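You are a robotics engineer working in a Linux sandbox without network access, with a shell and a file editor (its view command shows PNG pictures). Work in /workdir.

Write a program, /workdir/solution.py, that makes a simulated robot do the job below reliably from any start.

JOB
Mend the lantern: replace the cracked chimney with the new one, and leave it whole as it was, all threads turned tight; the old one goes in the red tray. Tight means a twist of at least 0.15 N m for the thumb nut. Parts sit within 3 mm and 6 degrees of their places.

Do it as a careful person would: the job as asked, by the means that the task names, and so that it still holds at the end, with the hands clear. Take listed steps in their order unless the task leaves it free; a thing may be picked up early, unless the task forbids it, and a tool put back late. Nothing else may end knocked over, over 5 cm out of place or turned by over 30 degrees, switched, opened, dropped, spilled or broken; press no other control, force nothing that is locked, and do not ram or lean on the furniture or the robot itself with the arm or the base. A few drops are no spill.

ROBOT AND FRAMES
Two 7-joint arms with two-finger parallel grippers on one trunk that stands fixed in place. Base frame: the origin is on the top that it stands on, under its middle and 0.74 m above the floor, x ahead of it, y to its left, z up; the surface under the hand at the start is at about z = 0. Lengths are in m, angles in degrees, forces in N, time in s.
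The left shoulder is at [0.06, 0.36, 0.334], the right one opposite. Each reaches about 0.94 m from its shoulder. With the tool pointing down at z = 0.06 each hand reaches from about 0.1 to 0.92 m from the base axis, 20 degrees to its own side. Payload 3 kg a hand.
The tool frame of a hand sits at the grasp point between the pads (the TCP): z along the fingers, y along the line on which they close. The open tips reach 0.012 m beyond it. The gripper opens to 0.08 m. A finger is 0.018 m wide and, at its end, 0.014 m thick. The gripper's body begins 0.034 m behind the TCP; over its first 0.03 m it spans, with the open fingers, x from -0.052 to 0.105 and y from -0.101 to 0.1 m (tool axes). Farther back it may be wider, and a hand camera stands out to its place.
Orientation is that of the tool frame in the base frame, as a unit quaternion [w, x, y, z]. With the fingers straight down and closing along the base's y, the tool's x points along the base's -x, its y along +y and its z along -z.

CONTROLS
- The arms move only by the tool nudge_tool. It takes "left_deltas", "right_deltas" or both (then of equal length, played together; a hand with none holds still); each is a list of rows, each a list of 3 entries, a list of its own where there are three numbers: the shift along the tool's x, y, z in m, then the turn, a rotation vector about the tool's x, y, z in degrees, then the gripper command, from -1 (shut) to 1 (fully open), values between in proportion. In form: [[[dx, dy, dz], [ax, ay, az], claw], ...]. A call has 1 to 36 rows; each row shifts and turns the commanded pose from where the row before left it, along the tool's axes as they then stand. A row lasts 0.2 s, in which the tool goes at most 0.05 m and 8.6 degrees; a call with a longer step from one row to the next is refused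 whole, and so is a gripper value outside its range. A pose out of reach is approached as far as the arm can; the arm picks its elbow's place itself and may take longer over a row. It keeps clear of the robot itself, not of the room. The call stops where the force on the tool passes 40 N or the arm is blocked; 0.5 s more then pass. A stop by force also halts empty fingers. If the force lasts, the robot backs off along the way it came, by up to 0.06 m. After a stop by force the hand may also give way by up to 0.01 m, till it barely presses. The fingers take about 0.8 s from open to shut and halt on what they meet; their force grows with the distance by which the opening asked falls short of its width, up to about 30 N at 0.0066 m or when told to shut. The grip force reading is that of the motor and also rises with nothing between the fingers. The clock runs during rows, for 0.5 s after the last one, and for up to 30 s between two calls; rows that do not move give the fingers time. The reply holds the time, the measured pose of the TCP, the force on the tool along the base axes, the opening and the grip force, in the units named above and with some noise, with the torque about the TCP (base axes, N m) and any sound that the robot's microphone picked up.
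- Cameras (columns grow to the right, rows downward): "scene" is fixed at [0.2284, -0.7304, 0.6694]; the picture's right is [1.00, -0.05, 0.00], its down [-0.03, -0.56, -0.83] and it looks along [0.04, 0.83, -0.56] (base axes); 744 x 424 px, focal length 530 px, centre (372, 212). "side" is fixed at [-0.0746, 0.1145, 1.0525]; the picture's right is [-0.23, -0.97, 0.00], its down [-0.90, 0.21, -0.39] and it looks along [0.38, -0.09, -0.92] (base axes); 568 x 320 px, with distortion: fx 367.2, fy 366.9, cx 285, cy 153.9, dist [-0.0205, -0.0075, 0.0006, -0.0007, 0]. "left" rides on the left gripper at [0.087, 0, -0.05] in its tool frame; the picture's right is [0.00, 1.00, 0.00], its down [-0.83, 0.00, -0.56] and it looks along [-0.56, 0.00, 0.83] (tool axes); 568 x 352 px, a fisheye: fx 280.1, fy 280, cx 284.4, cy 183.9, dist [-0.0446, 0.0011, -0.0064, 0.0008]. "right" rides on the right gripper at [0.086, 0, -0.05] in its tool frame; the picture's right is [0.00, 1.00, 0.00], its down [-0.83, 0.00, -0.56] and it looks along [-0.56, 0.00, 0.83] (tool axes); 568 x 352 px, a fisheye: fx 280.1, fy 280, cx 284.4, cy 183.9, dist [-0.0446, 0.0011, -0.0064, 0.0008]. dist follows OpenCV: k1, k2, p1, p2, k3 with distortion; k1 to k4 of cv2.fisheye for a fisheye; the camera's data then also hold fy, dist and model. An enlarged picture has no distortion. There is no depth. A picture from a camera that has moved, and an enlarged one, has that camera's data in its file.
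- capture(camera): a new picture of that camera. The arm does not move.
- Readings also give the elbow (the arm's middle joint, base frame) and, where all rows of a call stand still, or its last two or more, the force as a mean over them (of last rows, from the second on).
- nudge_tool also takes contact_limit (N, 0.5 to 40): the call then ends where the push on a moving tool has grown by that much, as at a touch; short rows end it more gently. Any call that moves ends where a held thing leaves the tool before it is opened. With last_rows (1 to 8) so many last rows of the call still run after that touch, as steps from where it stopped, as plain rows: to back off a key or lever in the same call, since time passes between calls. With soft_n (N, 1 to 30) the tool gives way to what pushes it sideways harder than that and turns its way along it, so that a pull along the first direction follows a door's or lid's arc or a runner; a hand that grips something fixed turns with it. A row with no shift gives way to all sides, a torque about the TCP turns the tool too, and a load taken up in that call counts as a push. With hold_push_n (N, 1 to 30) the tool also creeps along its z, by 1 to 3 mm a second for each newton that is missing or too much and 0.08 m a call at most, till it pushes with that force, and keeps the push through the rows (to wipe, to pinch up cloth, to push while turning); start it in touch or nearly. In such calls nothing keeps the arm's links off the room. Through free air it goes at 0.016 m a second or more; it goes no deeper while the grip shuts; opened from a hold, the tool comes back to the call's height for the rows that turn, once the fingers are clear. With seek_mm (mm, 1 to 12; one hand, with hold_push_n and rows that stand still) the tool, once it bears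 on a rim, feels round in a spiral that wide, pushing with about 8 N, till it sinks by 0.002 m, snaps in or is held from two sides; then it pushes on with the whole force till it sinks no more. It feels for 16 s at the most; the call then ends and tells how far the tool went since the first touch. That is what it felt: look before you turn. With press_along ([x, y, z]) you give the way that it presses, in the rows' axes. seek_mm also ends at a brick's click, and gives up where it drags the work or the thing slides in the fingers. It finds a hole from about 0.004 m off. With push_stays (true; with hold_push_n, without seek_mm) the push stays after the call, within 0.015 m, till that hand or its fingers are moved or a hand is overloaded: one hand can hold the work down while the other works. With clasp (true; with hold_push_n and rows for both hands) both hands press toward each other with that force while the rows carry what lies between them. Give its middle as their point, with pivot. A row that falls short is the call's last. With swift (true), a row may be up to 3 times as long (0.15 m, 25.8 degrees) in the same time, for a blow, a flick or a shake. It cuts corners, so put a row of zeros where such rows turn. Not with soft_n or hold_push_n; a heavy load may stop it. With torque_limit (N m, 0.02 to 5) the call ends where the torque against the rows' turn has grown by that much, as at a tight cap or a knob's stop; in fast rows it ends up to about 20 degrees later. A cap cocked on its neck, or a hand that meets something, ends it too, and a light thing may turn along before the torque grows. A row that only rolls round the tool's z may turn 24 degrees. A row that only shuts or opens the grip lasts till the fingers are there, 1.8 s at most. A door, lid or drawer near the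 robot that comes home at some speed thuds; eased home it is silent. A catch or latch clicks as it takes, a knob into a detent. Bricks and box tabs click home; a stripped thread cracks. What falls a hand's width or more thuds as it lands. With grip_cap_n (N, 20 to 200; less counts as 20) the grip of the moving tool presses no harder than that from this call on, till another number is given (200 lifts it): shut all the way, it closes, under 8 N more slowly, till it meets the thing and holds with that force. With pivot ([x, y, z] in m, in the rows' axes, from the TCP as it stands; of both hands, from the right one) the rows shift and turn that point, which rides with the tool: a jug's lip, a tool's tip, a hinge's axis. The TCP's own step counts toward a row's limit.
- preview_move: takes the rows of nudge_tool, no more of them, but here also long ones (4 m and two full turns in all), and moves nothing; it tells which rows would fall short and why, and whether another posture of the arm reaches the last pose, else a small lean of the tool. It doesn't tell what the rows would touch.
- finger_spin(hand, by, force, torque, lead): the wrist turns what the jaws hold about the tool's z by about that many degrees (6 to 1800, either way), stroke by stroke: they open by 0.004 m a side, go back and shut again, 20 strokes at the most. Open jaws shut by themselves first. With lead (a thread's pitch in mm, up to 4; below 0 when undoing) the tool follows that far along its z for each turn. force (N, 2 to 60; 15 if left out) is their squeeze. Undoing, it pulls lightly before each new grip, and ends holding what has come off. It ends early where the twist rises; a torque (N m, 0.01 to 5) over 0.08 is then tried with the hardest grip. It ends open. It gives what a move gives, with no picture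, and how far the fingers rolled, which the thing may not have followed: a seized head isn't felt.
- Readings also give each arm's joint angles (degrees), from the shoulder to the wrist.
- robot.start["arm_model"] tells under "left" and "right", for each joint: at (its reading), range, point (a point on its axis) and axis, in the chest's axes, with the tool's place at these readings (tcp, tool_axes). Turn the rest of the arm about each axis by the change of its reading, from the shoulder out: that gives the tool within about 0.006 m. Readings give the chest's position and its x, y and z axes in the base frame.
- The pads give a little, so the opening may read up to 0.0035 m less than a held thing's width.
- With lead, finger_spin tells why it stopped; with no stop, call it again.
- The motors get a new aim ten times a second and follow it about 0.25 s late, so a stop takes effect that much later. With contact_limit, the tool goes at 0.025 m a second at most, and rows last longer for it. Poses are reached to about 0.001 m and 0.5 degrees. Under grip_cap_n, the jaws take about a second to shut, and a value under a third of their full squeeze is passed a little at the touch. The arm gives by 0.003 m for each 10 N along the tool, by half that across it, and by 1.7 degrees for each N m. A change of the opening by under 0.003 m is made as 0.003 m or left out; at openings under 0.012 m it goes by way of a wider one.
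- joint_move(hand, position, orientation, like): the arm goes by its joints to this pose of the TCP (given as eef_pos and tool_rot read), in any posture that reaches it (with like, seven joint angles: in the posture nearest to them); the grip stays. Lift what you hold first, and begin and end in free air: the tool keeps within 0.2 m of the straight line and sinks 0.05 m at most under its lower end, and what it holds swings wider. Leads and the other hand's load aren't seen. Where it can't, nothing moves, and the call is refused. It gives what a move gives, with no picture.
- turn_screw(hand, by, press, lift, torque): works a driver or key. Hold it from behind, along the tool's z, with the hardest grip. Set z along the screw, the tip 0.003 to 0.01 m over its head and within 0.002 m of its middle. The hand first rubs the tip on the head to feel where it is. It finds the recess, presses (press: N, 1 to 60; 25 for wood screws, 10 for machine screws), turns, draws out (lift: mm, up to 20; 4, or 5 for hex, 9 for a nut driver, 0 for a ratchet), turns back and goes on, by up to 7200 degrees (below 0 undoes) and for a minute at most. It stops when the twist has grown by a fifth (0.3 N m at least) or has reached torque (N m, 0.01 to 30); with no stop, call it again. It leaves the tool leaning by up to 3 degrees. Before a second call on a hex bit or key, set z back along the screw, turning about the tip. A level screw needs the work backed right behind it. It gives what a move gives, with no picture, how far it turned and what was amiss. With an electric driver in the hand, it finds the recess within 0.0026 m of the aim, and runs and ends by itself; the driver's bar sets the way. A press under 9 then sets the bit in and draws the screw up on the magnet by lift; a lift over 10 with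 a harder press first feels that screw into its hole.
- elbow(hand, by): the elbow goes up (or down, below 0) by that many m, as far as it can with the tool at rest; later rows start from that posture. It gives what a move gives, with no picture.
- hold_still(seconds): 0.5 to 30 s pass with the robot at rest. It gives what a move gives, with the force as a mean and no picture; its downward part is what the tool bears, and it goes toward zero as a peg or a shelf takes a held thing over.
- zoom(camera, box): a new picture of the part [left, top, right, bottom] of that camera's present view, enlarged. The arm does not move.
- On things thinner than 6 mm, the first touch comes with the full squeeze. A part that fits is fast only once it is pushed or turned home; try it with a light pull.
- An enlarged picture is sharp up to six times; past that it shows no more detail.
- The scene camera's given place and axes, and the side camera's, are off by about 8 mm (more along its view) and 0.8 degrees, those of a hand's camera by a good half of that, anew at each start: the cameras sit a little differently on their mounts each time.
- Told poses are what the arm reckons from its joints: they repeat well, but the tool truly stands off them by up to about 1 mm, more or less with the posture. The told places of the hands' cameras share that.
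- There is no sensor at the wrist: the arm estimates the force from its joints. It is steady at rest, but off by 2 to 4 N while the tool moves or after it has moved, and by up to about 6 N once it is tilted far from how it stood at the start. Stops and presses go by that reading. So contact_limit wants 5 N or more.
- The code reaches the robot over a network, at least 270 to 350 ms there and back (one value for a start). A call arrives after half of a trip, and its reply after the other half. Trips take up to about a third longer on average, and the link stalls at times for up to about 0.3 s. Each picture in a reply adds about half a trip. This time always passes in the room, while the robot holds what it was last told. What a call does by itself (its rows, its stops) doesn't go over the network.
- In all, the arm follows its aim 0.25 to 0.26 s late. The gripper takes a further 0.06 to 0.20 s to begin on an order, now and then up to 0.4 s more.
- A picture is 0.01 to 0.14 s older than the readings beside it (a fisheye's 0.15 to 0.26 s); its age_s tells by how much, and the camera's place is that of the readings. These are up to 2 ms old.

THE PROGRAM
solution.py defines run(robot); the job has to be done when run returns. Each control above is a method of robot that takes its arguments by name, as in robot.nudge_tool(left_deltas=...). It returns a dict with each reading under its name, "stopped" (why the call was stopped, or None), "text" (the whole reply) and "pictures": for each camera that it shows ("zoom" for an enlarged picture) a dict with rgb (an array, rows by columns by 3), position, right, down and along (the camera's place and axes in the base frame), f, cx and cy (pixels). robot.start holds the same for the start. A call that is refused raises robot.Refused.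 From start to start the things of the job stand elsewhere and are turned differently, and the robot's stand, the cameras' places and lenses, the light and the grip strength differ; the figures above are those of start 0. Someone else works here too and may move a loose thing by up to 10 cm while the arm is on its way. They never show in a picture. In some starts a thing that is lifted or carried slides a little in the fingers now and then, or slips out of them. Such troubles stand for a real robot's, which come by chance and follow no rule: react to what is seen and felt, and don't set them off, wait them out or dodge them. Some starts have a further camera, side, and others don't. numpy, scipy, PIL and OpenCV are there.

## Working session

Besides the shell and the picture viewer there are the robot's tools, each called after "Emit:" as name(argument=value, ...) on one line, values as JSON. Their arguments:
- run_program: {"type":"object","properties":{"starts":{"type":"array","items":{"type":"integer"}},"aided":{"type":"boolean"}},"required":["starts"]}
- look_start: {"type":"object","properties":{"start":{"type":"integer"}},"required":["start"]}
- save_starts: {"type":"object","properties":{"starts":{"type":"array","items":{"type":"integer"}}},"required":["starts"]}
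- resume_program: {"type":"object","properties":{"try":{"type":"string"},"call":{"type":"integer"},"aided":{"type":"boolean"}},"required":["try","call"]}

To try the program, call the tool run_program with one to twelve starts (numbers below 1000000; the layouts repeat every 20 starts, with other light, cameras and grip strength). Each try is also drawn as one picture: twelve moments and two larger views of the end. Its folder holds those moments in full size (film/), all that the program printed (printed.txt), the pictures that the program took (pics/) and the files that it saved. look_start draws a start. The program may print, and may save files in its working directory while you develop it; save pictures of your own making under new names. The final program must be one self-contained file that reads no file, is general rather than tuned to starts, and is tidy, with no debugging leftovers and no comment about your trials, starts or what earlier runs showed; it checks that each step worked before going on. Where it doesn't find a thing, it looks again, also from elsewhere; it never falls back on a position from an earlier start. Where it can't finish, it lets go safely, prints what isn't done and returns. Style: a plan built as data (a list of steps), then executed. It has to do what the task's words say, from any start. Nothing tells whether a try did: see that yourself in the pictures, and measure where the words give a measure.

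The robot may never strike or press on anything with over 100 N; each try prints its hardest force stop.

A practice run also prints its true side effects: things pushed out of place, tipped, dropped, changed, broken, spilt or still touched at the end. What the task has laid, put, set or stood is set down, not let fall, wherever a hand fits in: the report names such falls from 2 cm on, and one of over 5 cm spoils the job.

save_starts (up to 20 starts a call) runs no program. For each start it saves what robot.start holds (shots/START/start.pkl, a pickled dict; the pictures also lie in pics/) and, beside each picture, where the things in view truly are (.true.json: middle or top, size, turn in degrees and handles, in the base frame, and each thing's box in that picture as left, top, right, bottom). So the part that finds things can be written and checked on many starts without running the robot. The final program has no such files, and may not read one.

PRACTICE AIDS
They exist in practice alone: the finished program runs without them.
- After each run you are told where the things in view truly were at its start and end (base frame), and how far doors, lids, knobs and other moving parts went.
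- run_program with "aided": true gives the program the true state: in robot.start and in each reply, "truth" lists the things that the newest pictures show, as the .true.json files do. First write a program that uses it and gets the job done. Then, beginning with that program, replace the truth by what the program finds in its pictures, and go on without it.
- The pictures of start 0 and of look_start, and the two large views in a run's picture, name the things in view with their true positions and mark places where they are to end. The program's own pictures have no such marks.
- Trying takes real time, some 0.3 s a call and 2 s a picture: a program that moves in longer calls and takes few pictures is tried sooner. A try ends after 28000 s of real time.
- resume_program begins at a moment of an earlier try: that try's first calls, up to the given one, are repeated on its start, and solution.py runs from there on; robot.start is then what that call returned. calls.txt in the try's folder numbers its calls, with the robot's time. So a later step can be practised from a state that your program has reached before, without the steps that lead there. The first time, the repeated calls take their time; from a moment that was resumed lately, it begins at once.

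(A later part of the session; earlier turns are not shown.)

```bash
cd /workdir && wc -l src/*.py dev/*.py && cat src/g_bench.py
```

```text
    63 src/a_geom.py
    88 src/b_view.py
   171 src/c_shapes.py
   168 src/d_fit.py
    67 src/e_table.py
   246 src/f_arm.py
   354 src/g_bench.py
   278 src/h_job.py
    51 src/i_plan.py
     2 dev/_state.py
    81 dev/base.py
     8 dev/calq.py
    45 dev/common.py
    21 dev/e1.py
    31 dev/e2.py
    33 dev/e3.py
    30 dev/e4.py
    44 dev/e5.py
    29 dev/e6.py
     9 dev/ed.py
   103 dev/harness.py
    10 dev/hoodload.py
     9 dev/hoodyaw.py
    20 dev/hung.py
    16 dev/inject.py
    24 dev/lib.py
     6 dev/mkresume.py
    21 dev/pk.py
     9 dev/qs.py
    11 dev/seq.py
    12 dev/show.py
     7 dev/starts.py
    26 dev/stats.py
    13 dev/studs.py
     4 dev/t10.py
    13 dev/t11.py
    21 dev/t12.py
    36 dev/t13.py
    19 dev/t14.py
     6 dev/t15.py
    14 dev/t16.py
    11 dev/t17.py
    29 dev/t18.py
    26 dev/t19.py
    13 dev/t2.py
    24 dev/t20.py
    11 dev/t3.py
    21 dev/t4.py
    13 dev/t5.py
    16 dev/t6.py
    24 dev/t7.py
    11 dev/t8.py
    22 dev/t9.py
    14 dev/t_cal.py
    16 dev/t_nut.py
     8 dev/t_scan.py
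    16 dev/tight.py
    17 dev/tight2.py
    12 dev/undef.py
     8 dev/unscrew.py
  2531 total


# ---------------------------------------------------------------- finding and handling things

LIKELY = 0.2     # the least colour score worth a closer look
LOOK_Z = 0.37    # the TCP's height for a look around
TRAY_Z = 0.005   # the floor of either tray
TOO_HARD = 0.7   # the strain from which a place is left to the other arm
RAKE = 35        # the hand's tilt for taking up a chimney that lies
TOPPLE = 40      # the hand's tilt at which a nut falls from its edge onto a face
MEETING = np.array([0.45, 0.0, 0.45])   # where one hand passes a nut to the other
# Where the left hand looks at the whole table from (x, y, z, yaw); the right one mirrors it.
OUTLOOKS = [(0.4, 0.4, 0.45, -90), (0.28, 0.32, 0.48, -35), (0.55, 0.36, 0.42, -125)]


def grasp_point(kind, pose):
    return placed(pose, kind.grip.z * UP)


class Thing:
    """A thing of the job: its height in the lantern, the postures that it can take, and how it was last seen."""

    def __init__(self, name, seat_z, *kinds):
        self.name, self.seat_z, self.kinds = name, seat_z, kinds
        self.kind, self.pose, self.lost = kinds[0], None, False

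    def slack(self, reach, rise, turn, lean=0.0):
        slack = Slack(reach, rise, turn, lean) if self.kind.period else Slack(reach, rise)
        return slack._replace(lean=6) if tilt_of(self.pose) > 3 else slack

    def upright(self):
        return self.kind is self.kinds[0] and not tilt_of(self.pose)


class Bench:
    """The two arms and the things between them."""

    def __init__(self, robot):
        self.robot = robot
        self.arms = {hand: Arm(robot, hand) for hand in SIDES}
        self.foot, self.tray = Thing("lantern's foot", 0.0, FOOT), Thing("red tray", 0.0, TRAY)
        self.hood = Thing("hood", HOOD_Z, HOOD)
        self.old, self.new = (Thing(f"{state} chimney", GLASS_Z, CHIMNEY, LYING_CHIMNEY) for state in ("cracked", "new"))
        self.nuts = [Thing(f"{which} thumb nut", NUT_Z, NUT, LEANING_NUT, UPTURNED_NUT, NUT_ON_EDGE)
                     for which in ("first", "second")]
        self.things = [self.foot, self.hood, self.tray, self.old, self.new, *self.nuts]
        self.outlooks = itertools.cycle(OUTLOOKS)
        self.table = None

    def others(self, thing):
        """The things that stand around, apart from this one."""
        return [other for other in self.things if other is not thing and other.pose is not None]

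    def on_lantern(self, thing):
        return apart(thing.pose, self.foot.pose) < 0.07 and thing.pose[2] > GLASS_Z - 6 * MM

    # Choosing an arm and a yaw

    def partner(self, arm):
        return next(other for other in self.arms.values() if other is not arm)

    def use(self, arm):
        """Gets the other arm out of this one's way."""
        self.partner(arm).go_home()
        return arm

    def arm_for(self, *places, yaw=None):
        """The arm with the easiest and clearest way to all of the places."""
        def effort(arm, place):
            twisted = 0.0 if yaw is None else abs(wrapped(yaw - arm.easy_yaw(place)))
            room = min(self.table.room_along(place, (place[:3] + arm.shoulder) / 2), 0.1)
            return arm.strain(place) + ramp(twisted, 100, 125) + 0.1 * (apart(place, arm.shoulder) - room + twisted / 300)

        return self.use(min(self.arms.values(), key=lambda arm: sum(effort(arm, place) for place in places)))

    def able(self, arm, place):
        """This arm, if it has a load or gets at the place well enough; else the one that is best for it."""
        return self.use(arm) if arm.load or arm.strain(place) < TOO_HARD else self.arm_for(place)

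    def roomy_yaw(self, arm, thing, place, yaws):
        """The first of the yaws that is easy on the wrist, leaves the gripper room at a place and has not failed there."""
        yaws = arm.yaw_at(place, np.array(yaws, float))
        others = [other for other in self.others(thing) if apart(other.pose, place) > 0.04]
        room = np.minimum(self.table.hand_room(place[:3], yaws, others), 0.04)
        strain = ramp(abs(yaws - arm.easy_yaw(place)), 120, 150) + sum(0.1 * (abs(yaws - yaw) < 30) for yaw in arm.missed(place))
        return yaws[np.argmax(room - strain - 1e-3 * np.arange(len(yaws)))]

    def working_yaw(self, arm, thing, pose):
        """The hand's yaw for taking a thing from a pose or putting it there."""
        easy, fan = arm.easy_yaw(pose), np.array([0, 20, -20, 40, -40, 60, -60, 80, -80, 100, -100])
        over_foot = apart(pose, self.foot.pose) < 0.08
        if thing.kind.period:
            home = self.foot.pose if thing is self.hood else pose
            yaws = pose[3] + 180 * np.round(wrapped(arm.easy_yaw(home) - home[3]) / 180) + np.array([0, 180])
        elif thing.kind is LEANING_NUT:
            yaws = easy + wrapped(bearing(axes_of(pose)[:, 2]) - easy, 180) + np.array([0, 180])
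        elif over_foot and thing.kind is CHIMNEY:
            yaws = sorted(self.foot.pose[3] + np.array([35, -35, 145, -145]), key=lambda yaw: abs(wrapped(yaw - easy)))
        elif over_foot and pose[2] > GLASS_H:
            yaws = bearing(pose[:3] - self.foot.pose[:3]) + fan[:5]
            return yaws[np.argmax(-ramp(abs(wrapped(yaws - easy)), 100, 150))]
        else:
            yaws = easy + fan
        return self.roomy_yaw(arm, thing, pose, yaws)

    # Finding

    def overview(self):
        """Pictures of the whole table, from both hands and the fixed cameras."""
        x, y, z, yaw = next(self.outlooks)
        for arm in self.arms.values():
            arm.travel(np.array([x, y * arm.side, 0]), yaw * arm.side, z)
        fixed = [name for name in self.robot.start["pictures"] if name not in SIDES]
        return ([arm.look() for arm in self.arms.values()]
                + [View(self.robot.capture(camera=name)["pictures"][name]) for name in fixed])

    def sightings(self, views, thing, middle=(0.48, 0.0), reach=(0.42, 0.58)):
        """The likely kinds and poses of a thing by its colours, on the table or on the lantern, best first."""
        kinds = {id(kind.patches): kind for kind in reversed(thing.kinds)}.values()
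        found = [(score * (1.0 if self.table.room(pose[None, :3])[0] > 0 else 0.5), kind, pose)
                 for kind in kinds for z in {0.0, thing.seat_z} for pose, score in scan(views, kind, z, middle, reach)
                 if score > LIKELY and not self.is_twin(thing, pose) and (z == 0 or apart(pose, self.foot.pose) < 0.2)]
        return [(kind, pose) for _, kind, pose in sorted(found, key=lambda entry: -entry[0])]

    def is_twin(self, thing, pose):
        return any(other.kinds[0] is thing.kinds[0] and apart(pose, other.pose) < 1.5 * other.kind.radius
                   for other in self.others(thing))

    def recognise(self, arm, thing, kind, guess):
        """The kind and pose of a thing at a guessed place; of postures that fit well, the least ambiguous one."""
        if kind.shape is None:
            return kind, guess
        view = arm.zoom(kind.shape, guess, 0.017)
        level = pose_at(guess, guess[2], thing.pose[3] + wrapped(guess[3] - thing.pose[3], 180))
        likes = sorted((like for like in thing.kinds if like.patches is kind.patches), key=lambda like: like.shape.sure)
        fits = [(like, measure(view, like.shape, level, Slack(0.012, rise, like.turn, like.lean)))
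                for like in likes for rise in (3 * MM, 0.012)]
        kind, (pose, quality, _) = max(fits, key=lambda entry: min(entry[1].quality - entry[0].shape.sure, 0.2))
        require(quality > kind.shape.sure and not self.is_twin(thing, pose), f"the {thing.name} is not seen there")
        if kind.grip and kind.radius * np.radians(tilt_of(pose)) < 3 * MM:
            kind, pose = NUT if kind is LEANING_NUT else kind, pose_at(grasp_point(kind, pose), pose[2], pose[3])
        pose[2] = max(pose[2], 0.0)
        return kind, pose

    def look_around(self, arm, thing, place, turn):
        """Gives what passes for a thing around a place, as seen from above it."""
        with suppress(Trouble):
            arm = self.able(arm, place)
            arm.travel(place, arm.easy_yaw(place) + turn, LOOK_Z)
            for kind, pose in self.sightings([arm.look()], thing, place, 0.2)[:6]:
                with suppress(Trouble):
                    return [self.recognise(arm, thing, kind, pose)]
        return []

    def guesses(self, arm, thing):
        """Where a thing may be: where it was, then what shows around there, then all over the table."""
        kind, last = thing.kind, thing.pose
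        if kind.shape and not thing.lost:
            yield kind, last
        for turn in (0, 90, -90):
            yield from self.look_around(arm, thing, last, turn)
        for _, lead in self.sightings(self.overview(), thing)[:5]:
            yield from self.look_around(arm, thing, lead, 0)

    def find(self, arm, thing):
        """Finds a thing afresh, from high above it. The other hand looks where this one is not able to."""
        last = thing.kind, thing.pose
        for thing.kind, guess in self.guesses(arm, thing):
            try:
                looker = self.able(arm, guess)
                if thing.kind.shape:
                    looker.travel(guess, self.working_yaw(looker, thing, guess))
                thing.kind, thing.pose = self.recognise(looker, thing, thing.kind, guess)
                thing.lost = False
                self.use(arm)
                return thing.pose
            except Trouble:
                thing.kind, thing.pose = last
                arm.check_load()
        raise Trouble(f"the {thing.name} is not to be found")

    def sight(self, arm, name, shape, guess, slack, move=None):
        """Measures a pose in an enlarged picture; given a move, in one before it and one after it."""
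        def glance():
            fit = measure(arm.zoom(shape, guess, slack.reach + 5 * MM), shape, guess, slack)
            require(fit.quality > shape.sure, f"the {name} is not seen where it should be")
            return fit

        fits = [glance()]
        if move:
            move()
            fits.append(glance())
        pose = agreed(fits, slack) if move else fits[0].pose
        pose[2] = max(pose[2], 0.0)
        return pose

    def sight_again(self, arm, thing, move=None, lean=0.0):
        """Measures a thing that should not have moved by much."""
        cell = thing.kind.shape.cell
        thing.pose = self.sight(arm, thing.name, thing.kind.shape, thing.pose, thing.slack(5 * cell, 3 * cell, 3, lean), move)
        return thing.pose

    def sight_load(self, arm):
        """Measures how the load hangs in the fingers."""
        arm.check_load()
        thing, shape = arm.load, arm.load.kind.grip.shape
        pose = self.sight(arm, thing.name, shape, arm.load_pose(), thing.slack(7 * shape.cell, 6 * shape.cell, 3, 4))
        arm.note_load(pose[:3], axes_of(pose))

    # Handling

    def pick(self, arm, thing):
        """Takes up a thing that has just been found."""
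        target = grasp_point(thing.kind, thing.pose)
        arm.open(thing.kind.grip.opening)
        arm.travel(target, self.working_yaw(arm, thing, thing.pose))
        arm.descend(target[2])
        turned = thing.pose[3] - self.sight_again(arm, thing)[3]
        arm.settle(grasp_point(thing.kind, thing.pose), arm.yaw - turned)
        arm.shut_on(thing)
        arm.go(arm.aim + 0.025 * UP, step=5 * MM)
        arm.check_load()

    def pick_fallen(self, arm, chimney):
        """Takes a lying chimney by one end, with the hand raked, and turns it upright in the air."""
        pose = self.sight_again(arm, chimney, lambda: arm.go(arm.aim + 0.1 * heading(arm.yaw + 90)), lean=4)
        ends = {turn: placed(pose, (GLASS_H / 2 - 0.015) * heading(turn) + (GLASS_R + 4.5 * MM) * UP) for turn in (0, 180)}
        rooms = {turn: min(self.table.hand_room(end + ahead * heading(pose[3] + turn), pose[3] + turn, self.others(chimney))
                           for ahead in np.array([0.0, 0.06, 0.12])[:, None, None])[0] for turn, end in ends.items()}
        twists = {turn: abs(wrapped(pose[3] + turn - arm.easy_yaw(pose))) for turn in ends}
        turn = max(ends, key=lambda turn: min(rooms[turn], 0.04) - ramp(twists[turn], 120, 150))
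        arm.open(chimney.kind.grip.opening)
        arm.travel(ends[turn], pose[3] + turn)
        arm.set_tilt(RAKE)
        arm.descend(ends[turn][2])
        arm.settle(ends[turn], within=1.5 * MM)
        arm.shut_on(chimney)
        upright = axes_of(pose_at(pose, 0, turn)) @ np.array([[0, 0, 1], [0, 1, 0], [-1, 0, 0]])
        arm.note_load(placed(pose, (GLASS_R + RIM_R) * UP - GLASS_H / 2 * heading(turn)), axes_of(pose) @ upright)
        arm.rise(CLEAR_Z + GLASS_H)
        arm.set_tilt(RAKE - 90)

    def hand_over(self, giver):
        """Passes a nut to the other hand, fingers against fingers, which turns it over; gives that arm."""
        nut, taker = giver.load, self.partner(giver)
        giver.rise()
        self.sight_load(giver)
        taker.open(NUT.grip.opening)
        for arm in (giver, taker):
            arm.travel(MEETING + [0, 0.2 * arm.side, 0], -90 * arm.side, MEETING[2])
            arm.set_tilt(-90, bank=-45)
        try:
            giver.go(MEETING)
            along = giver.axes[:, 2]
            taker.go(giver.tip() + 0.05 * along)
            taker.settle(giver.tip() + 0.05 * along)
            giver.check_load()
            taker.approach(taker.aim - (0.05 + NUT_H - NUT.grip.z) * along)
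            taker.shut_on(nut)
            taker.note_load(giver.tip() - NUT_H * along, taker.axes * [-1, 1, -1])
            giver.open(NUT.grip.opening)
        finally:
            for arm in (giver, taker):
                if not arm.load:
                    arm.open(NUT.grip.opening)
                arm.go(MEETING + [0, 0.2 * arm.side, 0])
                arm.set_tilt(0.0)
        taker.check_load()
        return taker

    def set_right(self, arm, thing, taker):
        """Takes up a thing however it lies, turns it toward upright and sets it down for the taker."""
        self.find(arm, thing)
        (self.pick_fallen if thing.kind is LYING_CHIMNEY else self.pick)(arm, thing)
        if thing.kind is UPTURNED_NUT:
            arm = self.hand_over(arm)
        elif thing.kind is NUT_ON_EDGE:
            arm.rise()
            arm.set_tilt(TOPPLE)
        thing.kind = thing.kinds[0]
        self.park(self.use(arm), taker)

    def fetch(self, arm, thing):
        """Takes a thing up. One that lies badly, or beyond this arm, is first stood on a better spot."""
        for _ in range(5):
            if arm.load is thing:
                return
            pose = self.find(arm, thing)
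            helper = arm if self.on_lantern(thing) else self.able(arm, pose)
            if helper is arm and thing.upright():
                self.pick(arm, thing)
            else:
                self.set_right(helper, thing, arm)
        require(arm.load is thing, f"the {thing.name} does not come to stand upright")

    def set_down(self, arm, place, yaw, over, within):
        """Lowers the load onto a place below the hand and keeps hold of it; gives how far above it it rests."""
        above, yaw = place[:3] + over * UP, arm.yaw_at(place, yaw)
        arm.go(at(arm.tcp_for(above, yaw), arm.aim[2]), yaw)
        arm.descend(arm.tcp_for(above, yaw)[2])
        arm.settle(above, yaw, within)
        return arm.touch_down(place[2]) - place[2]

    def put(self, arm, place, yaw, within):
        """Sets the load down exactly at a place, lets go and sees that it stays there."""
        thing, height = arm.load, self.set_down(arm, place, yaw, 0.016, within)
        require(abs(height) < 3 * MM, f"the {thing.name} rests {height / MM:.0f} mm off its height")
        self.release(arm, place[2])
        self.sight_again(arm, thing)

    def release(self, arm, z):
        """Lets go of the load where it rests at height z, and draws the hand up."""
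        thing, pose = arm.load, arm.load_pose()
        thing.pose = pose_at(pose, z, pose[3])
        arm.open(thing.kind.grip.opening)
        arm.go(arm.aim - 0.04 * arm.aim_axes[:, 2], step=0.01)
        arm.rise()

    def park(self, arm, taker=None):
        """Sets the load down on a bare spot of the table."""
        thing, leeway = arm.load, 0.02
        _, spot, yaw = self.table.free_spot(arm, thing.kind.radius, self.others(thing), self.foot.pose, taker)
        arm.travel(spot, yaw)
        with suppress(Trouble):
            if not arm.tilt:
                self.sight_load(arm)
                leeway = 3 * MM + thing.kind.radius * np.radians(tilt_of(arm.load_pose()))
        arm.check_load()
        try:
            require(self.set_down(arm, spot, yaw, leeway + 0.008, 2 * MM) < leeway, "the spot is not bare")
        except Trouble:
            self.table.give_up(spot)
            raise
        self.release(arm, 0.0)

    def empty_hands(self):
        """Brings the hands up into the clear, sets down what they hold and notes what they have lost."""
        for arm in self.arms.values():
            if arm.load and not arm.is_on(arm.load):
                thing, last, arm.load = arm.load, arm.load_pose(), None
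                thing.kind, thing.pose, thing.lost = thing.kinds[0], pose_at(last, 0.0, last[3]), True
            if not arm.load and arm.claw == -1:
                arm.open(min(arm.opening + 0.012, 0.08))
            arm.rise()
        for arm in self.arms.values():
            if arm.load:
                self.park(self.use(arm))

    def recover(self):
        """After a step went wrong: makes ready to try it again."""
        self.empty_hands()
        for thing in self.things:
            if thing.lost:
                self.find(self.arm_for(thing.pose), thing)
```

```bash
cd /workdir && cat src/h_job.py src/i_plan.py
```

```text
# ---------------------------------------------------------------- the steps of the job

ON, OFF = 1, -1   # the ways to turn a nut
SWING = 90        # a stroke's angle; its middle lies along the lantern's length
LEAD = 0.25 * MM  # how far a nut goes in a stroke
STROKES = 24      # how many it takes over the whole thread
TIGHT = 0.15      # the twist (N m) that a nut has to bear


def stroke(way):
    """Rows that take hold of a nut, turn it and let go."""
    return pause(-1) + roll(way * SWING, 5, -1, way * 0.2 * MM) + pause(-1, 2) + pause(claw_for(NUT.grip.opening))


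def stroke_back(way):
    claw = claw_for(NUT.grip.opening)
    return roll(-way * SWING, 4, claw) + pause(claw, 2)


class Job(Bench):
    """Each step can be tried again with empty hands, from what is then seen."""

    def outward(self, end):
        """The bearing from the lantern's middle to the stud at its end 0 or 1."""
        return self.foot.pose[3] + 180 * end

    def seat(self, end):
        return pose_at(self.foot.pose[:3] + STUD_X * heading(self.outward(end)), NUT_Z)

    def find_lantern(self, arm):
        """Finds the lantern by its hood or its foot, and takes what is on it to have moved along."""
        parts = [thing for thing in self.others(self.foot) if self.on_lantern(thing) and thing is not arm.load]
        before, guide = self.foot.pose, self.hood if self.hood in parts else self.foot
        pose = self.find(arm, guide)
        self.foot.pose = pose_at(pose, 0.0, before[3] + wrapped(pose[3] - before[3], 180))
        for part in parts:
            if part is not guide:
                part.pose = np.r_[placed(self.foot.pose, (part.pose[:3] - before[:3]) @ axes_of(before)), part.pose[3:]]
        return self.foot.pose

    def survey(self):
        views = self.overview()
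        self.table = Table(views + [View(picture) for picture in self.robot.start["pictures"].values()])
        for arm in self.arms.values():
            arm.table = self.table
        found = []
        for thing, kind, z in ((self.hood, LANTERN, HOOD_Z), (self.tray, TRAY, 0.0), (self.new, CHIMNEY, TRAY_Z)):
            poses = [pose for pose, score in scan(views, kind, z, (0.48, 0.0), (0.42, 0.58))
                     if score > LIKELY and all(apart(pose, other) > 0.1 for other in found)]
            require(poses, f"the {thing.name} is not in sight")
            thing.pose = poses[0]
            found.append(thing.pose)
        self.foot.pose, self.old.pose = (pose_at(self.hood.pose, z, self.hood.pose[3]) for z in (0.0, GLASS_Z))
        for end, nut in enumerate(self.nuts):
            nut.pose = self.seat(end)

    def calibrate(self, hand):
        """Finds how the hand's camera sits, by looking at the lantern's hood from all round."""
        arm = self.use(self.arms[hand])
        arm.open(NUT.grip.opening)
        arm.mount = np.zeros(6)
        self.find_lantern(arm)
        pose, matches = self.hood.pose, []
        for turn, z, aside in ((0, 0.29, 0), (90, 0.29, 0), (45, 0.36, 0.05), (-90, 0.29, 0), (-45, 0.27, 0)):
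            yaw = arm.easy_yaw(pose) + turn
            arm.go(at(pose[:3] + aside * heading(yaw + 90), z), yaw)
            fit = measure(arm.zoom(HOOD_SHAPE, pose, 0.02), HOOD_SHAPE, pose, Slack(0.018, 0.01, 3, 1))
            require(fit.quality > HOOD_SHAPE.sure, "the hood is not seen where it should be")
            matches.append(fit.match)
            pose, arm.mount = fit_mount(matches, pose_at(pose, HOOD_Z, pose[3]), arm.mount)
        require(max(np.median(abs(misfits([match], pose))) for match in matches) < 0.8 * MM, "the views do not agree")
        self.hood.pose = pose_at(pose, HOOD_Z, pose[3])

    def lay_aside(self, name):
        """Puts a part of the lantern on the table, with the arm that holds it or else has the most room for it."""
        def ease(arm):
            room = self.table.free_spot(arm, thing.kind.radius, self.others(thing), self.foot.pose)[0]
            return 9 * (arm.load is thing) + min(room, 0.05) - arm.strain(thing.pose)

        thing = next(thing for thing in self.things if thing.name == name)
        arm = self.use(max(self.arms.values(), key=ease))
        if not arm.load and self.on_lantern(thing):
            self.find_lantern(arm)
        self.fetch(arm, thing)
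        self.park(arm)
        self.find(arm, thing)
        require(not self.on_lantern(thing), f"the {thing.name} is still on the lantern")

    # The nuts

    def is_at(self, arm, end):
        return np.linalg.norm(arm.tcp - self.seat(end)[:3]) < 0.03

    def arm_at(self, end):
        there = [arm for arm in self.arms.values() if self.is_at(arm, end)]
        return there[0] if there else self.arm_for(self.seat(end), yaw=self.outward(end))

    def centre_on(self, arm, nut, way):
        """From the end of a stroke: sees the nut from two sides and puts the fingers around it for the next one."""
        pose = self.sight_again(arm, nut, lambda: arm.turn(-way * SWING))
        target = at(pose, pose[2] + NUT.grip.z)
        if arm.aim[2] > target[2] + 5 * MM:
            arm.go(at(target, arm.aim[2]))
            arm.descend(target[2])
        arm.settle(target)
        return pose[2]

    def meet_nut(self, arm, end, way):
        """Has the open fingers around a nut, if that sits squarely on its stud; tells whether it does."""
        nut = self.nuts[end]
        if self.is_at(arm, end) or not self.on_lantern(nut):
            return self.on_lantern(nut)
        arm.open(NUT.grip.opening)
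        self.find_lantern(arm)
        seat = self.seat(end)
        if apart(self.find(arm, nut), seat) > 5 * MM or not nut.upright():
            return False
        arm.travel(seat, self.outward(end) - way * SWING / 2)
        arm.descend(NUT_Z + 0.042)
        nut.pose = self.sight(arm, nut.name, NUT_SHAPE, pose_at(seat, NUT_Z + 3 * MM), Slack(5 * MM, 4 * MM))
        self.centre_on(arm, nut, way)
        return True

    def turn_nut(self, arm, nut, way):
        """Two strokes; gives the nut's height after them."""
        arm.do(stroke(way) + stroke_back(way) + stroke(way), grip_cap_n=NUT.grip.squeeze)
        nut.pose[2] -= 2 * way * LEAD
        return self.centre_on(arm, nut, way)

    def lift_nut(self, arm, nut):
        """Lifts a loose nut off its stud, and leaves it there if the stud comes along."""
        grasp = arm.aim
        arm.shut_on(nut)
        arm.go(grasp + 0.025 * UP, step=3 * MM)
        try:
            self.sight(arm, "bare stud", STUD_SHAPE, pose_at(nut.pose, NUT_Z), Slack(3 * MM, 1.5 * MM))
        except Trouble:
            arm.check_load()
            arm.descend(grasp[2])
            arm.open(NUT.grip.opening)
            raise

    def unscrew(self, end):
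        arm, nut = self.arm_at(end), self.nuts[end]
        if not self.meet_nut(arm, end, OFF):
            return
        heights = [nut.pose[2]]
        while len(heights) < STROKES / 2 + 2 or heights[-1] - heights[-3] > 2 * LEAD or heights[-1] < THREAD_Z - 2 * MM:
            require(len(heights) < STROKES, f"the {nut.name} does not come up")
            heights.append(self.turn_nut(arm, nut, OFF))
        self.lift_nut(arm, nut)

    def start_nut(self, end):
        arm, nut = self.arm_at(end), self.nuts[end]
        if self.meet_nut(arm, end, ON):
            return
        self.fetch(arm, nut)
        self.find_lantern(arm)
        self.sight_load(arm)
        seat = self.seat(end)
        arm.travel(seat, self.outward(end) - SWING / 2)
        arm.descend(STUD_Z + 0.022 + arm.hang())
        seat = self.sight(arm, "stud", STUD_SHAPE, seat, Slack(4 * MM, 1.5 * MM), lambda: arm.turn(-SWING))
        entry = seat[:3] + (THREAD_Z - NUT_Z) * UP
        for within in np.linspace(1.0, 1.6, 5) * MM:
            self.sight_load(arm)
            self.set_down(arm, entry, arm.yaw, 5 * MM, 0.45 * MM)
            self.sight_load(arm)
            gap = arm.tip()[2] - entry[2]
            if abs(gap) < 2 * MM and apart(arm.tip(), entry) < within:
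                break
            arm.go(arm.aim + 6 * MM * UP)
        else:
            raise Trouble(f"the {nut.name} does not meet its stud")
        arm.do(roll(SWING, 12, -1, round(max(gap, 0) + 1.2 * MM, 4)) + pause(-1, 2), pivot=arm.hold[0].round(4).tolist())
        arm.check_load()
        nut.pose = pose_at(entry, entry[2])
        arm.open(NUT.grip.opening)
        arm.settle(grasp_point(NUT, nut.pose), within=1.5 * MM)
        self.centre_on(arm, nut, ON)

    def screw_down(self, end):
        self.start_nut(end)
        arm, nut = self.arm_at(end), self.nuts[end]
        heights = [nut.pose[2]]
        while heights[-1] > NUT_Z + 5 * LEAD and (len(heights) < 6 or heights[-6] - heights[-1] > 4 * LEAD):
            heights.append(self.turn_nut(arm, nut, ON))
        if heights[-1] > THREAD_Z - MM:
            self.lift_nut(arm, nut)
        require(heights[-1] < NUT_Z + 2.5 * MM, f"the {nut.name} does not go down")

    def tighten(self, end):
        """Turns a nut slowly, with the hardest grip, till its twist has stopped the hand in three strokes running."""
        self.screw_down(end)
        arm, nut = self.arm_at(end), self.nuts[end]
        stops = []
        while stops[-3:] != [True] * 3:
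            require(len(stops) < STROKES, f"the {nut.name} does not get tight")
            start = arm.yaw
            arm.do(pause(-1), grip_cap_n=NUT.grip.squeeze)
            require(arm.is_on(nut), f"the fingers did not close on the {nut.name}")
            stops.append(arm.play(roll(SWING, 30, -1), torque_limit=1.6 * TIGHT) is not None)
            if stops[-1]:
                arm.do(roll(9, 3, -1) + pause(-1))
            arm.open(NUT.grip.opening)
            arm.go(arm.aim, start - SWING)
            self.centre_on(arm, nut, ON)

    # The chimneys and the hood

    def discard_chimney(self):
        old = self.old
        arm = self.arm_for(self.foot.pose, self.tray.pose)
        self.find(arm, self.tray)
        if self.on_lantern(old):
            self.find_lantern(arm)
        self.fetch(arm, old)
        tray = self.tray.pose
        arm.travel(tray, self.working_yaw(arm, old, tray))
        self.sight_load(arm)
        arm.descend(0.06 + arm.hang())
        seen = self.sightings([arm.look()], self.tray, tray, 0.03)
        require(seen and apart(seen[0][1], tray) < 0.02, "the red tray has moved")
        self.put(arm, at(tray, TRAY_Z), arm.yaw, 2 * MM)

    def fit_chimney(self):
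        new = self.new
        arm = self.arm_for(new.pose, self.foot.pose, self.foot.pose)
        self.find_lantern(arm)
        self.fetch(arm, new)
        arm.travel(self.foot.pose, self.working_yaw(arm, new, self.foot.pose))
        foot = self.sight_again(arm, self.foot)
        self.sight_load(arm)
        self.put(arm, at(foot, GLASS_Z), arm.yaw, 0.6 * MM)
        foot = self.sight_again(arm, self.foot)
        require(apart(new.pose, foot) < 3 * MM and abs(new.pose[2] - GLASS_Z) < 3 * MM, "the new chimney is not seated")

    def put_on_hood(self):
        def pass_by(side):
            arm.travel(foot[:3] + side * 0.075 * heading(yaw + 90), yaw)
            arm.descend(CLEAR_Z + TIPS)

        hood = self.hood
        arm = self.arm_for(hood.pose, self.foot.pose, self.foot.pose)
        foot = self.find_lantern(arm)
        self.fetch(arm, hood)
        yaw = self.roomy_yaw(arm, hood, foot, arm.yaw + foot[3] - arm.load_pose()[3] + np.array([0, 180]))
        pass_by(1)
        studs = self.sight(arm, "pair of studs", STUDS_SHAPE, pose_at(foot, NUT_Z, foot[3]), Slack(5 * MM, 2 * MM, 2),
                           lambda: pass_by(-1))
        self.sight_load(arm)
        require(tilt_of(arm.load_pose()) < 4, "the hood hangs askew")
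        self.put(arm, at(studs, HOOD_Z), arm.yaw + wrapped(studs[3] - arm.load_pose()[3], 180), 0.5 * MM)
        pose = self.sight_again(arm, hood, lambda: arm.turn(np.copysign(90, arm.yaw - arm.easy_yaw(foot))), lean=2)
        hood.pose = pose_at(pose, HOOD_Z, pose[3])
        require(abs(pose[2] - HOOD_Z) < 2 * MM and tilt_of(pose) < 1.5, "the hood does not lie flat")

    # The end

    def check_tray(self):
        """Sees that the cracked chimney is still in the red tray, and puts it back if it is not."""
        arm = self.arm_for(self.tray.pose)
        if apart(self.find(arm, self.old), self.find(arm, self.tray)) > 0.05 or tilt_of(self.old.pose):
            self.discard_chimney()

    def clear_away(self):
        for arm in self.arms.values():
            arm.go_home()

    def let_go(self):
        """Sets down whatever is held and draws the hands back."""
        for _ in range(3):
            with suppress(Trouble, self.robot.Refused):
                self.empty_hands()
                self.clear_away()
                return


# ---------------------------------------------------------------- the plan

Step = namedtuple("Step", "words action arguments", defaults=[()])
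ATTEMPTS = 5

PLAN = [
    Step("find the lantern, the new chimney and the red tray", Job.survey),
    Step("calibrate the left hand's camera", Job.calibrate, ["left"]),
    Step("calibrate the right hand's camera", Job.calibrate, ["right"]),
    Step("unscrew the first thumb nut", Job.unscrew, [0]),
    Step("lay the first thumb nut aside", Job.lay_aside, ["first thumb nut"]),
    Step("unscrew the second thumb nut", Job.unscrew, [1]),
    Step("lay the second thumb nut aside", Job.lay_aside, ["second thumb nut"]),
    Step("take off the hood and lay it aside", Job.lay_aside, ["hood"]),
    Step("stand the cracked chimney in the red tray", Job.discard_chimney),
    Step("seat the new chimney in the lantern", Job.fit_chimney),
    Step("put the hood back on", Job.put_on_hood),
    Step("start the first thumb nut on its stud", Job.start_nut, [0]),
    Step("screw the first thumb nut down", Job.screw_down, [0]),
    Step("start the second thumb nut on its stud", Job.start_nut, [1]),
    Step("screw the second thumb nut down", Job.screw_down, [1]),
    Step("turn the second thumb nut tight", Job.tighten, [1]),
    Step("turn the first thumb nut tight", Job.tighten, [0]),
    Step("see that the cracked chimney is in the red tray", Job.check_tray),
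    Step("take the hands clear", Job.clear_away),
]


def attempt(job, step):
    """Does a step, trying again from the clear where it goes wrong; tells whether it worked."""
    for count in range(ATTEMPTS):
        try:
            if count:
                job.recover()
            step.action(job, *step.arguments)
            return True
        except (Trouble, job.robot.Refused) as trouble:
            print(f"{step.words}: {trouble}")
    return False


def run(robot):
    job = Job(robot)
    for index, step in enumerate(PLAN):
        if not attempt(job, step):
            job.let_go()
            print("Not done: " + "; ".join(rest.words for rest in PLAN[index:]) + ".")
            return
    print("The lantern is mended.")
```

```bash
cd /workdir && cat src/a_geom.py src/b_view.py src/c_shapes.py
```

```text
import itertools
from collections import namedtuple
from contextlib import suppress

import cv2
import numpy as np
from scipy import ndimage
from scipy.spatial.transform import Rotation

MM = 0.001
UP = np.array([0.0, 0.0, 1.0])


class Trouble(Exception):
    """A step did not come out as it should."""


def require(condition, complaint):
    if not condition:
        raise Trouble(complaint)


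# ---------------------------------------------------------------- geometry
# A pose is [x, y, z, yaw, pitch, roll] (m, degrees) of the middle of a part's underside.

def pose_at(xy, z, yaw=0.0):
    return np.array([xy[0], xy[1], z, yaw, 0.0, 0.0])


def axes_of(pose):
    return Rotation.from_euler("ZYX", pose[3:], degrees=True).as_matrix()


def placed(pose, points):
    return np.asarray(points) @ axes_of(pose).T + pose[:3]


def tilt_of(pose):
    return np.hypot(pose[4], pose[5])


def at(xy, z):
    return np.array([xy[0], xy[1], z], float)


def heading(angle):
    return np.stack([np.cos(np.radians(angle)), np.sin(np.radians(angle)), np.zeros_like(angle)], -1)


def bearing(vector):
    return np.degrees(np.arctan2(vector[..., 1], vector[..., 0]))


def wrapped(angle, period=360.0):
    return (angle + period / 2) % period - period / 2


def apart(a, b):
    return np.hypot(a[..., 0] - b[..., 0], a[..., 1] - b[..., 1])


def ramp(value, low, high):
    return np.clip((value - low) / (high - low), 0.0, 1.0)


# ---------------------------------------------------------------- pictures

class Camera:
    """A camera as it was told. mount corrects it: a shift (m) and a turn (degrees) in its own axes."""

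    def __init__(self, picture, mount=np.zeros(6)):
        self.picture = picture
        self.size = np.array(picture["rgb"].shape[1::-1])
        self.set_mount(mount)

    def set_mount(self, mount):
        told = np.column_stack([self.picture[key] for key in ("right", "down", "along")])
        self.eye = self.picture["position"] + told @ mount[:3]
        self.axes = told @ Rotation.from_rotvec(mount[3:], degrees=True).as_matrix()

    def project(self, points):
        cam = self.picture
        x, y, z = np.moveaxis((points - self.eye) @ self.axes, -1, 0)
        k = cam.get("dist")
        if cam.get("model") == "fisheye":
            r = np.hypot(x, y) + 1e-9
            t = np.minimum(np.arctan2(r, z), 1.4)
            bend = t * (1 + k[0] * t**2 + k[1] * t**4 + k[2] * t**6 + k[3] * t**8) / r
            x, y = x * bend, y * bend
        else:
            x, y = x / np.maximum(z, 1e-3), y / np.maximum(z, 1e-3)
            if k is not None:
                r2 = np.minimum(x * x + y * y, 2.0)
                bend = 1 + k[0] * r2 + k[1] * r2**2 + k[4] * r2**3
                x, y = x * bend, y * bend
        return np.stack([cam["f"] * x + cam["cx"], cam.get("fy", cam["f"]) * y + cam["cy"]], -1)

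    def shows(self, pixels, margin=2.0):
        return np.all((pixels > margin) & (pixels < self.size - 1 - margin), axis=-1)

    def scale(self, point):
        """Pixels to the metre at a point."""
        side = np.cross(point - self.eye, self.axes[:, 1])
        ends = self.project(np.array([point, point + MM * side / np.linalg.norm(side)]))
        return np.linalg.norm(ends[1] - ends[0]) / MM


class View(Camera):
    """A camera with its picture."""

    def __init__(self, picture, mount=np.zeros(6)):
        super().__init__(picture, mount)
        self.log = np.log(picture["rgb"].astype(np.float32) + 12)
        red, green, blue = cv2.split(self.log)
        self.tones = cv2.merge([(red + green + blue) / 3, 1.2 * (red - green), 0.8 * (green - blue)])

    def smooth(self, sigma):
        return cv2.GaussianBlur(self.tones, (0, 0), sigma)

    def grain(self, sigma):
        """Edge directions as (cos 2a, sin 2a), fading where there is no edge."""
        tones = self.smooth(sigma)
        gx, gy = (cv2.Sobel(tones, cv2.CV_32F, *d, scale=sigma / 8) for d in ((1, 0), (0, 1)))
        xx, yy, xy = (gx * gx).sum(-1), (gy * gy).sum(-1), (gx * gy).sum(-1)
        return cv2.merge([xx - yy, 2 * xy]) / (xx + yy + 0.04**2)[..., None]

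    def colour(self, name):
        """How well each pixel fits the named colour, from 0 to 1."""
        red, green, blue = cv2.split(cv2.GaussianBlur(self.log, (0, 0), 0.7))
        warm, yellow = red - green, green - blue
        if name == "green":
            return ramp(-warm, -0.02, 0.1) * ramp(yellow, 0.05, 0.13)
        if name == "red":
            return ramp(warm - yellow, 0.1, 0.3) * ramp(warm, 0.3, 0.45)
        if name == "wood":
            return (ramp(warm, 0.06, 0.13) * ramp(yellow, 0.22, 0.3) * ramp(warm - yellow, 0.1, 0.0)
                    * ramp(yellow, 0.85, 0.7) * ramp(green, 3.9, 4.2))
        if name == "not wood":
            return 1 - self.colour("wood")
        if name == "dark":
            return ramp(red, 4.85, 4.55) * ramp(warm, 0.2, 0.08)
        window = {"pale": 21, "milky": 151, "brass": 45}[name]
        around = np.log(cv2.medianBlur(np.ascontiguousarray(self.picture["rgb"]), window) + np.float32(12))
        if name == "brass":
            return ramp(np.abs(self.log - around).max(-1), 0.08, 0.25) * ramp(yellow, 0.05, 0.15)
        return ramp(blue - around[..., 2], 0.04, 0.25 if name == "pale" else 0.5)


def sample(image, pixels):
    """Reads an image at a 2-d array of pixel positions."""
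    return cv2.remap(image, pixels.astype(np.float32), None, cv2.INTER_LINEAR)


# ---------------------------------------------------------------- outlines of the parts
# An outline takes the camera's place in the part's frame and gives edge points with their directions.

PLATE = (0.072, 0.035, 0.004)   # the hood's plate: half length, half width, thickness
STUD_X = 0.056                  # from the lantern's middle to each stud
NUT_R, NUT_H = 0.012, 0.014
GLASS_R, GLASS_H, RIM_R = 0.0276, 0.123, 0.0015
# Heights in the whole lantern.
GLASS_Z, COLLAR_Z, HOOD_Z, NUT_Z, THREAD_Z, STUD_Z = 0.018, 0.0288, 0.142, 0.146, 0.152, 0.153


def joined(*curves):
    return np.vstack([c[0] for c in curves]), np.vstack([c[1] for c in curves])


def kept(curve, keep):
    return curve[0][keep], curve[1][keep]


def line(start, end, count):
    start, end = np.array(start, float), np.array(end, float)
    return np.linspace(start, end, count), np.tile((end - start) / np.linalg.norm(end - start), (count, 1))


def circle(radius, z, count, x=0.0):
    a = (np.arange(count) + 0.5) * 2 * np.pi / count
    return (np.column_stack([x + radius * np.cos(a), radius * np.sin(a), np.full(count, z)]),
            np.column_stack([-np.sin(a), np.cos(a), np.zeros(count)]))


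def near_half(curve, eye):
    """The part of a circle on a round body that faces the camera."""
    points = curve[0]
    return kept(curve, ((points - points.mean(0)) * (eye - points))[:, :2].sum(1) > 0)


def rod(curve, radius, eye):
    """The two borders of a round rod that runs along the curve."""
    points, tangents = curve
    across = np.cross(tangents, points - eye)
    across *= radius / (np.linalg.norm(across, axis=1, keepdims=True) + 1e-12)
    return joined((points + across, tangents), (points - across, tangents))


def slab(half_x, half_y, low, high, eye, corner, pitch):
    """A flat box's border: its lower edge where the side faces the camera, else its upper edge."""
    sides = []
    for axis, sign in itertools.product((0, 1), (1, -1)):
        out, run = ((half_x, half_y), (half_y, half_x))[axis]
        z = low if sign * eye[axis] > out else high
        ends = [np.r_[np.roll([sign * out, s * (run - corner)], axis), z] for s in (-1, 1)]
        sides.append(line(*ends, int(2 * run / pitch)))
    return joined(*sides)


def hood_outline(eye):
    return joined(slab(PLATE[0], PLATE[1], 0.0, PLATE[2], eye, 2 * MM, 2 * MM),
                  circle(0.0192, 0.0345, 36), near_half(circle(0.027, PLATE[2], 36), eye))


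def hung_outline(eye):
    """A hood in the fingers, which hide its far end."""
    near, whole = np.sign(eye[0]), hood_outline(eye)
    return joined(kept(whole, near * whole[0][:, 0] > -0.04), circle(0.0039, PLATE[2], 36, near * STUD_X))


def stud_outline(eye, x=0.0):
    """A stud's tip and shank, from the nut's seat up."""
    return joined(circle(0.002, STUD_Z - NUT_Z, 24, x), rod(line([x, 0, 1 * MM], [x, 0, 5 * MM], 10), 0.003, eye))


def studs_outline(eye):
    return joined(stud_outline(eye, -STUD_X), stud_outline(eye, STUD_X))


def foot_outline(eye):
    curves = [slab(0.0745, 0.0495, 0.0025, 0.0145, eye, 8 * MM, 4 * MM),
              circle(0.0361, COLLAR_Z, 60), circle(0.0321, COLLAR_Z, 60)]
    for x in (-STUD_X, STUD_X):
        curves += [circle(0.002, STUD_Z, 12, x), rod(line([x, 0, 0.144], [x, 0, 0.151], 7), 0.003, eye),
                   rod(line([x, 0, 0.11], [x, 0, 0.14], 7), 0.0054, eye)]
    return joined(*curves)


def nut_outline(eye, face=0.01051):
    rim = circle(NUT_R, NUT_H - 1.2 * MM, 96)
    if eye[2] < 1.3 * np.hypot(eye[0], eye[1]):
        sides = rod(line(3 * MM * UP, 12 * MM * UP, 12), NUT_R + 0.15 * MM, eye)
        return joined(circle(face, NUT_H, 96), near_half(rim, eye), sides)
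    rim, base = (circle(NUT_R - 0.3 * MM, z, 96) for z in (NUT_H - 1.2 * MM, 0.5 * MM))
    return joined(circle(face, NUT_H, 96), near_half(rim, -eye), near_half(base, eye))


def upturned_outline(eye):
    """A nut with its hole upward."""
    return joined(nut_outline(eye, face=0.0109), circle(0.0032, NUT_H, 96))


def on_side(curve, height):
    """A curve around z, laid over so that it goes around a line along x at that height."""
    return curve[0][:, ::-1] + height * UP, curve[1][:, ::-1]


def on_edge_outline(eye):
    """A nut that stands like a wheel, with its axis along x."""
    middle, half = NUT_R * UP, NUT_H / 2
    rims = [on_side(circle(NUT_R - 0.5 * MM, x, 96), NUT_R) for x in (-half, half)]
    shown = [kept(rim, ((rim[0] - middle) * (eye - rim[0]))[:, 1:].sum(1) > 0) for rim in rims]
    return joined(*(rim if side * eye[0] > half else part for side, rim, part in zip((-1, 1), rims, shown)),
                  rod(line(middle - [5 * MM, 0, 0], middle + [5 * MM, 0, 0], 16), NUT_R, eye))


def top_rim_outline(eye):
    return rod(circle(GLASS_R, GLASS_H - RIM_R, 72), RIM_R, eye)


def bottom_rim_outline(eye):
    return rod(circle(GLASS_R, RIM_R, 72), RIM_R, eye)


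def lying_outline(eye):
    """A chimney on its side, along x."""
    middle, half = (GLASS_R + RIM_R) * UP, GLASS_H / 2 - RIM_R
    rims = on_side(joined(circle(GLASS_R, -half, 48), circle(GLASS_R, half, 48)), middle[2])
    return joined(rod(rims, RIM_R, eye), rod(line(middle - [0.055, 0, 0], middle + [0.055, 0, 0], 48), GLASS_R + 0.8 * MM, eye))


# cell: the grain of the search for the outline; sure: the least share of it that has to lie on edges.
Shape = namedtuple("Shape", "outline cell sure")
# A patch is a flat area of one colour: its height on the part and its signed distance from the border.
Patch = namedtuple("Patch", "colour z distance margin")
# How a part is held: the TCP's height on it, the opening beforehand, the opening on it, the squeeze (N),
# and the shape that shows where it hangs.
Grip = namedtuple("Grip", "z opening width squeeze shape")
# A kind of thing in one posture. period: the turn after which it looks the same (0 if round); radius: the room
# that it takes up; turn and lean: how far these may be from what its patches show.
Kind = namedtuple("Kind", "shape patches period radius grip turn lean", defaults=[None, 0, 0])


def box_patch(colour, z, half_x, half_y):
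    return Patch(colour, z, lambda u, v: np.maximum(abs(u) - half_x, abs(v) - half_y), 0.016)


def ring_patch(colour, z, radius, half_width, margin):
    return Patch(colour, z, lambda u, v: abs(np.hypot(u, v) - radius) - half_width, margin)


HOOD_SHAPE = Shape(hood_outline, 2 * MM, 0.3)
NUT_SHAPE = Shape(nut_outline, 0.7 * MM, 0.55)
STUD_SHAPE = Shape(stud_outline, 0.5 * MM, 0.55)
STUDS_SHAPE = Shape(studs_outline, 0.6 * MM, 0.5)
PLATE_PATCH = box_patch("green", PLATE[2], *PLATE[:2])

LANTERN = Kind(HOOD_SHAPE, [PLATE_PATCH, box_patch("not wood", 0.01 - HOOD_Z, 0.075, 0.05)], period=180, radius=0.08)
HOOD = Kind(HOOD_SHAPE, [PLATE_PATCH], period=180, radius=0.08, turn=8, lean=6,
            grip=Grip(0.065, 0.024, 0.0038, 200, Shape(hung_outline, 2 * MM, 0.3)))
FOOT = Kind(Shape(foot_outline, 2 * MM, 0.25), [box_patch(colour, 0.012, 0.075, 0.05) for colour in ("dark", "not wood")],
            period=180, radius=0.08, turn=8)
NUT = Kind(NUT_SHAPE, [ring_patch("brass", 0.012, 0.0, 0.012, 0.012)],
           period=0, radius=0.012, grip=Grip(0.015, 0.032, 0.0227, 200, NUT_SHAPE))
LEANING_NUT = NUT._replace(shape=Shape(nut_outline, 1.2 * MM, 0.65), lean=24)
UPTURNED_NUT = NUT._replace(shape=Shape(upturned_outline, 0.7 * MM, 0.5))
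NUT_ON_EDGE = NUT._replace(shape=Shape(on_edge_outline, 1.2 * MM, 0.5), period=180, turn=90)
CHIMNEY = Kind(Shape(top_rim_outline, 1.2 * MM, 0.3),
               [ring_patch("pale", z, GLASS_R, 0.002, 0.008) for z in (GLASS_H - RIM_R,) * 2 + (RIM_R,)],
               period=0, radius=0.03, grip=Grip(0.109, 0.08, 0.0573, 23, Shape(bottom_rim_outline, 1.2 * MM, 0.3)))
LYING_CHIMNEY = Kind(Shape(lying_outline, 1.5 * MM, 0.3), [box_patch("milky", 0.03, GLASS_H / 2 + 0.003, 0.029)],
                     period=180, radius=0.065, grip=CHIMNEY.grip, turn=8, lean=12)
TRAY = Kind(None, [box_patch("red", 0.02, 0.085, 0.085)], period=90, radius=0.03)
```

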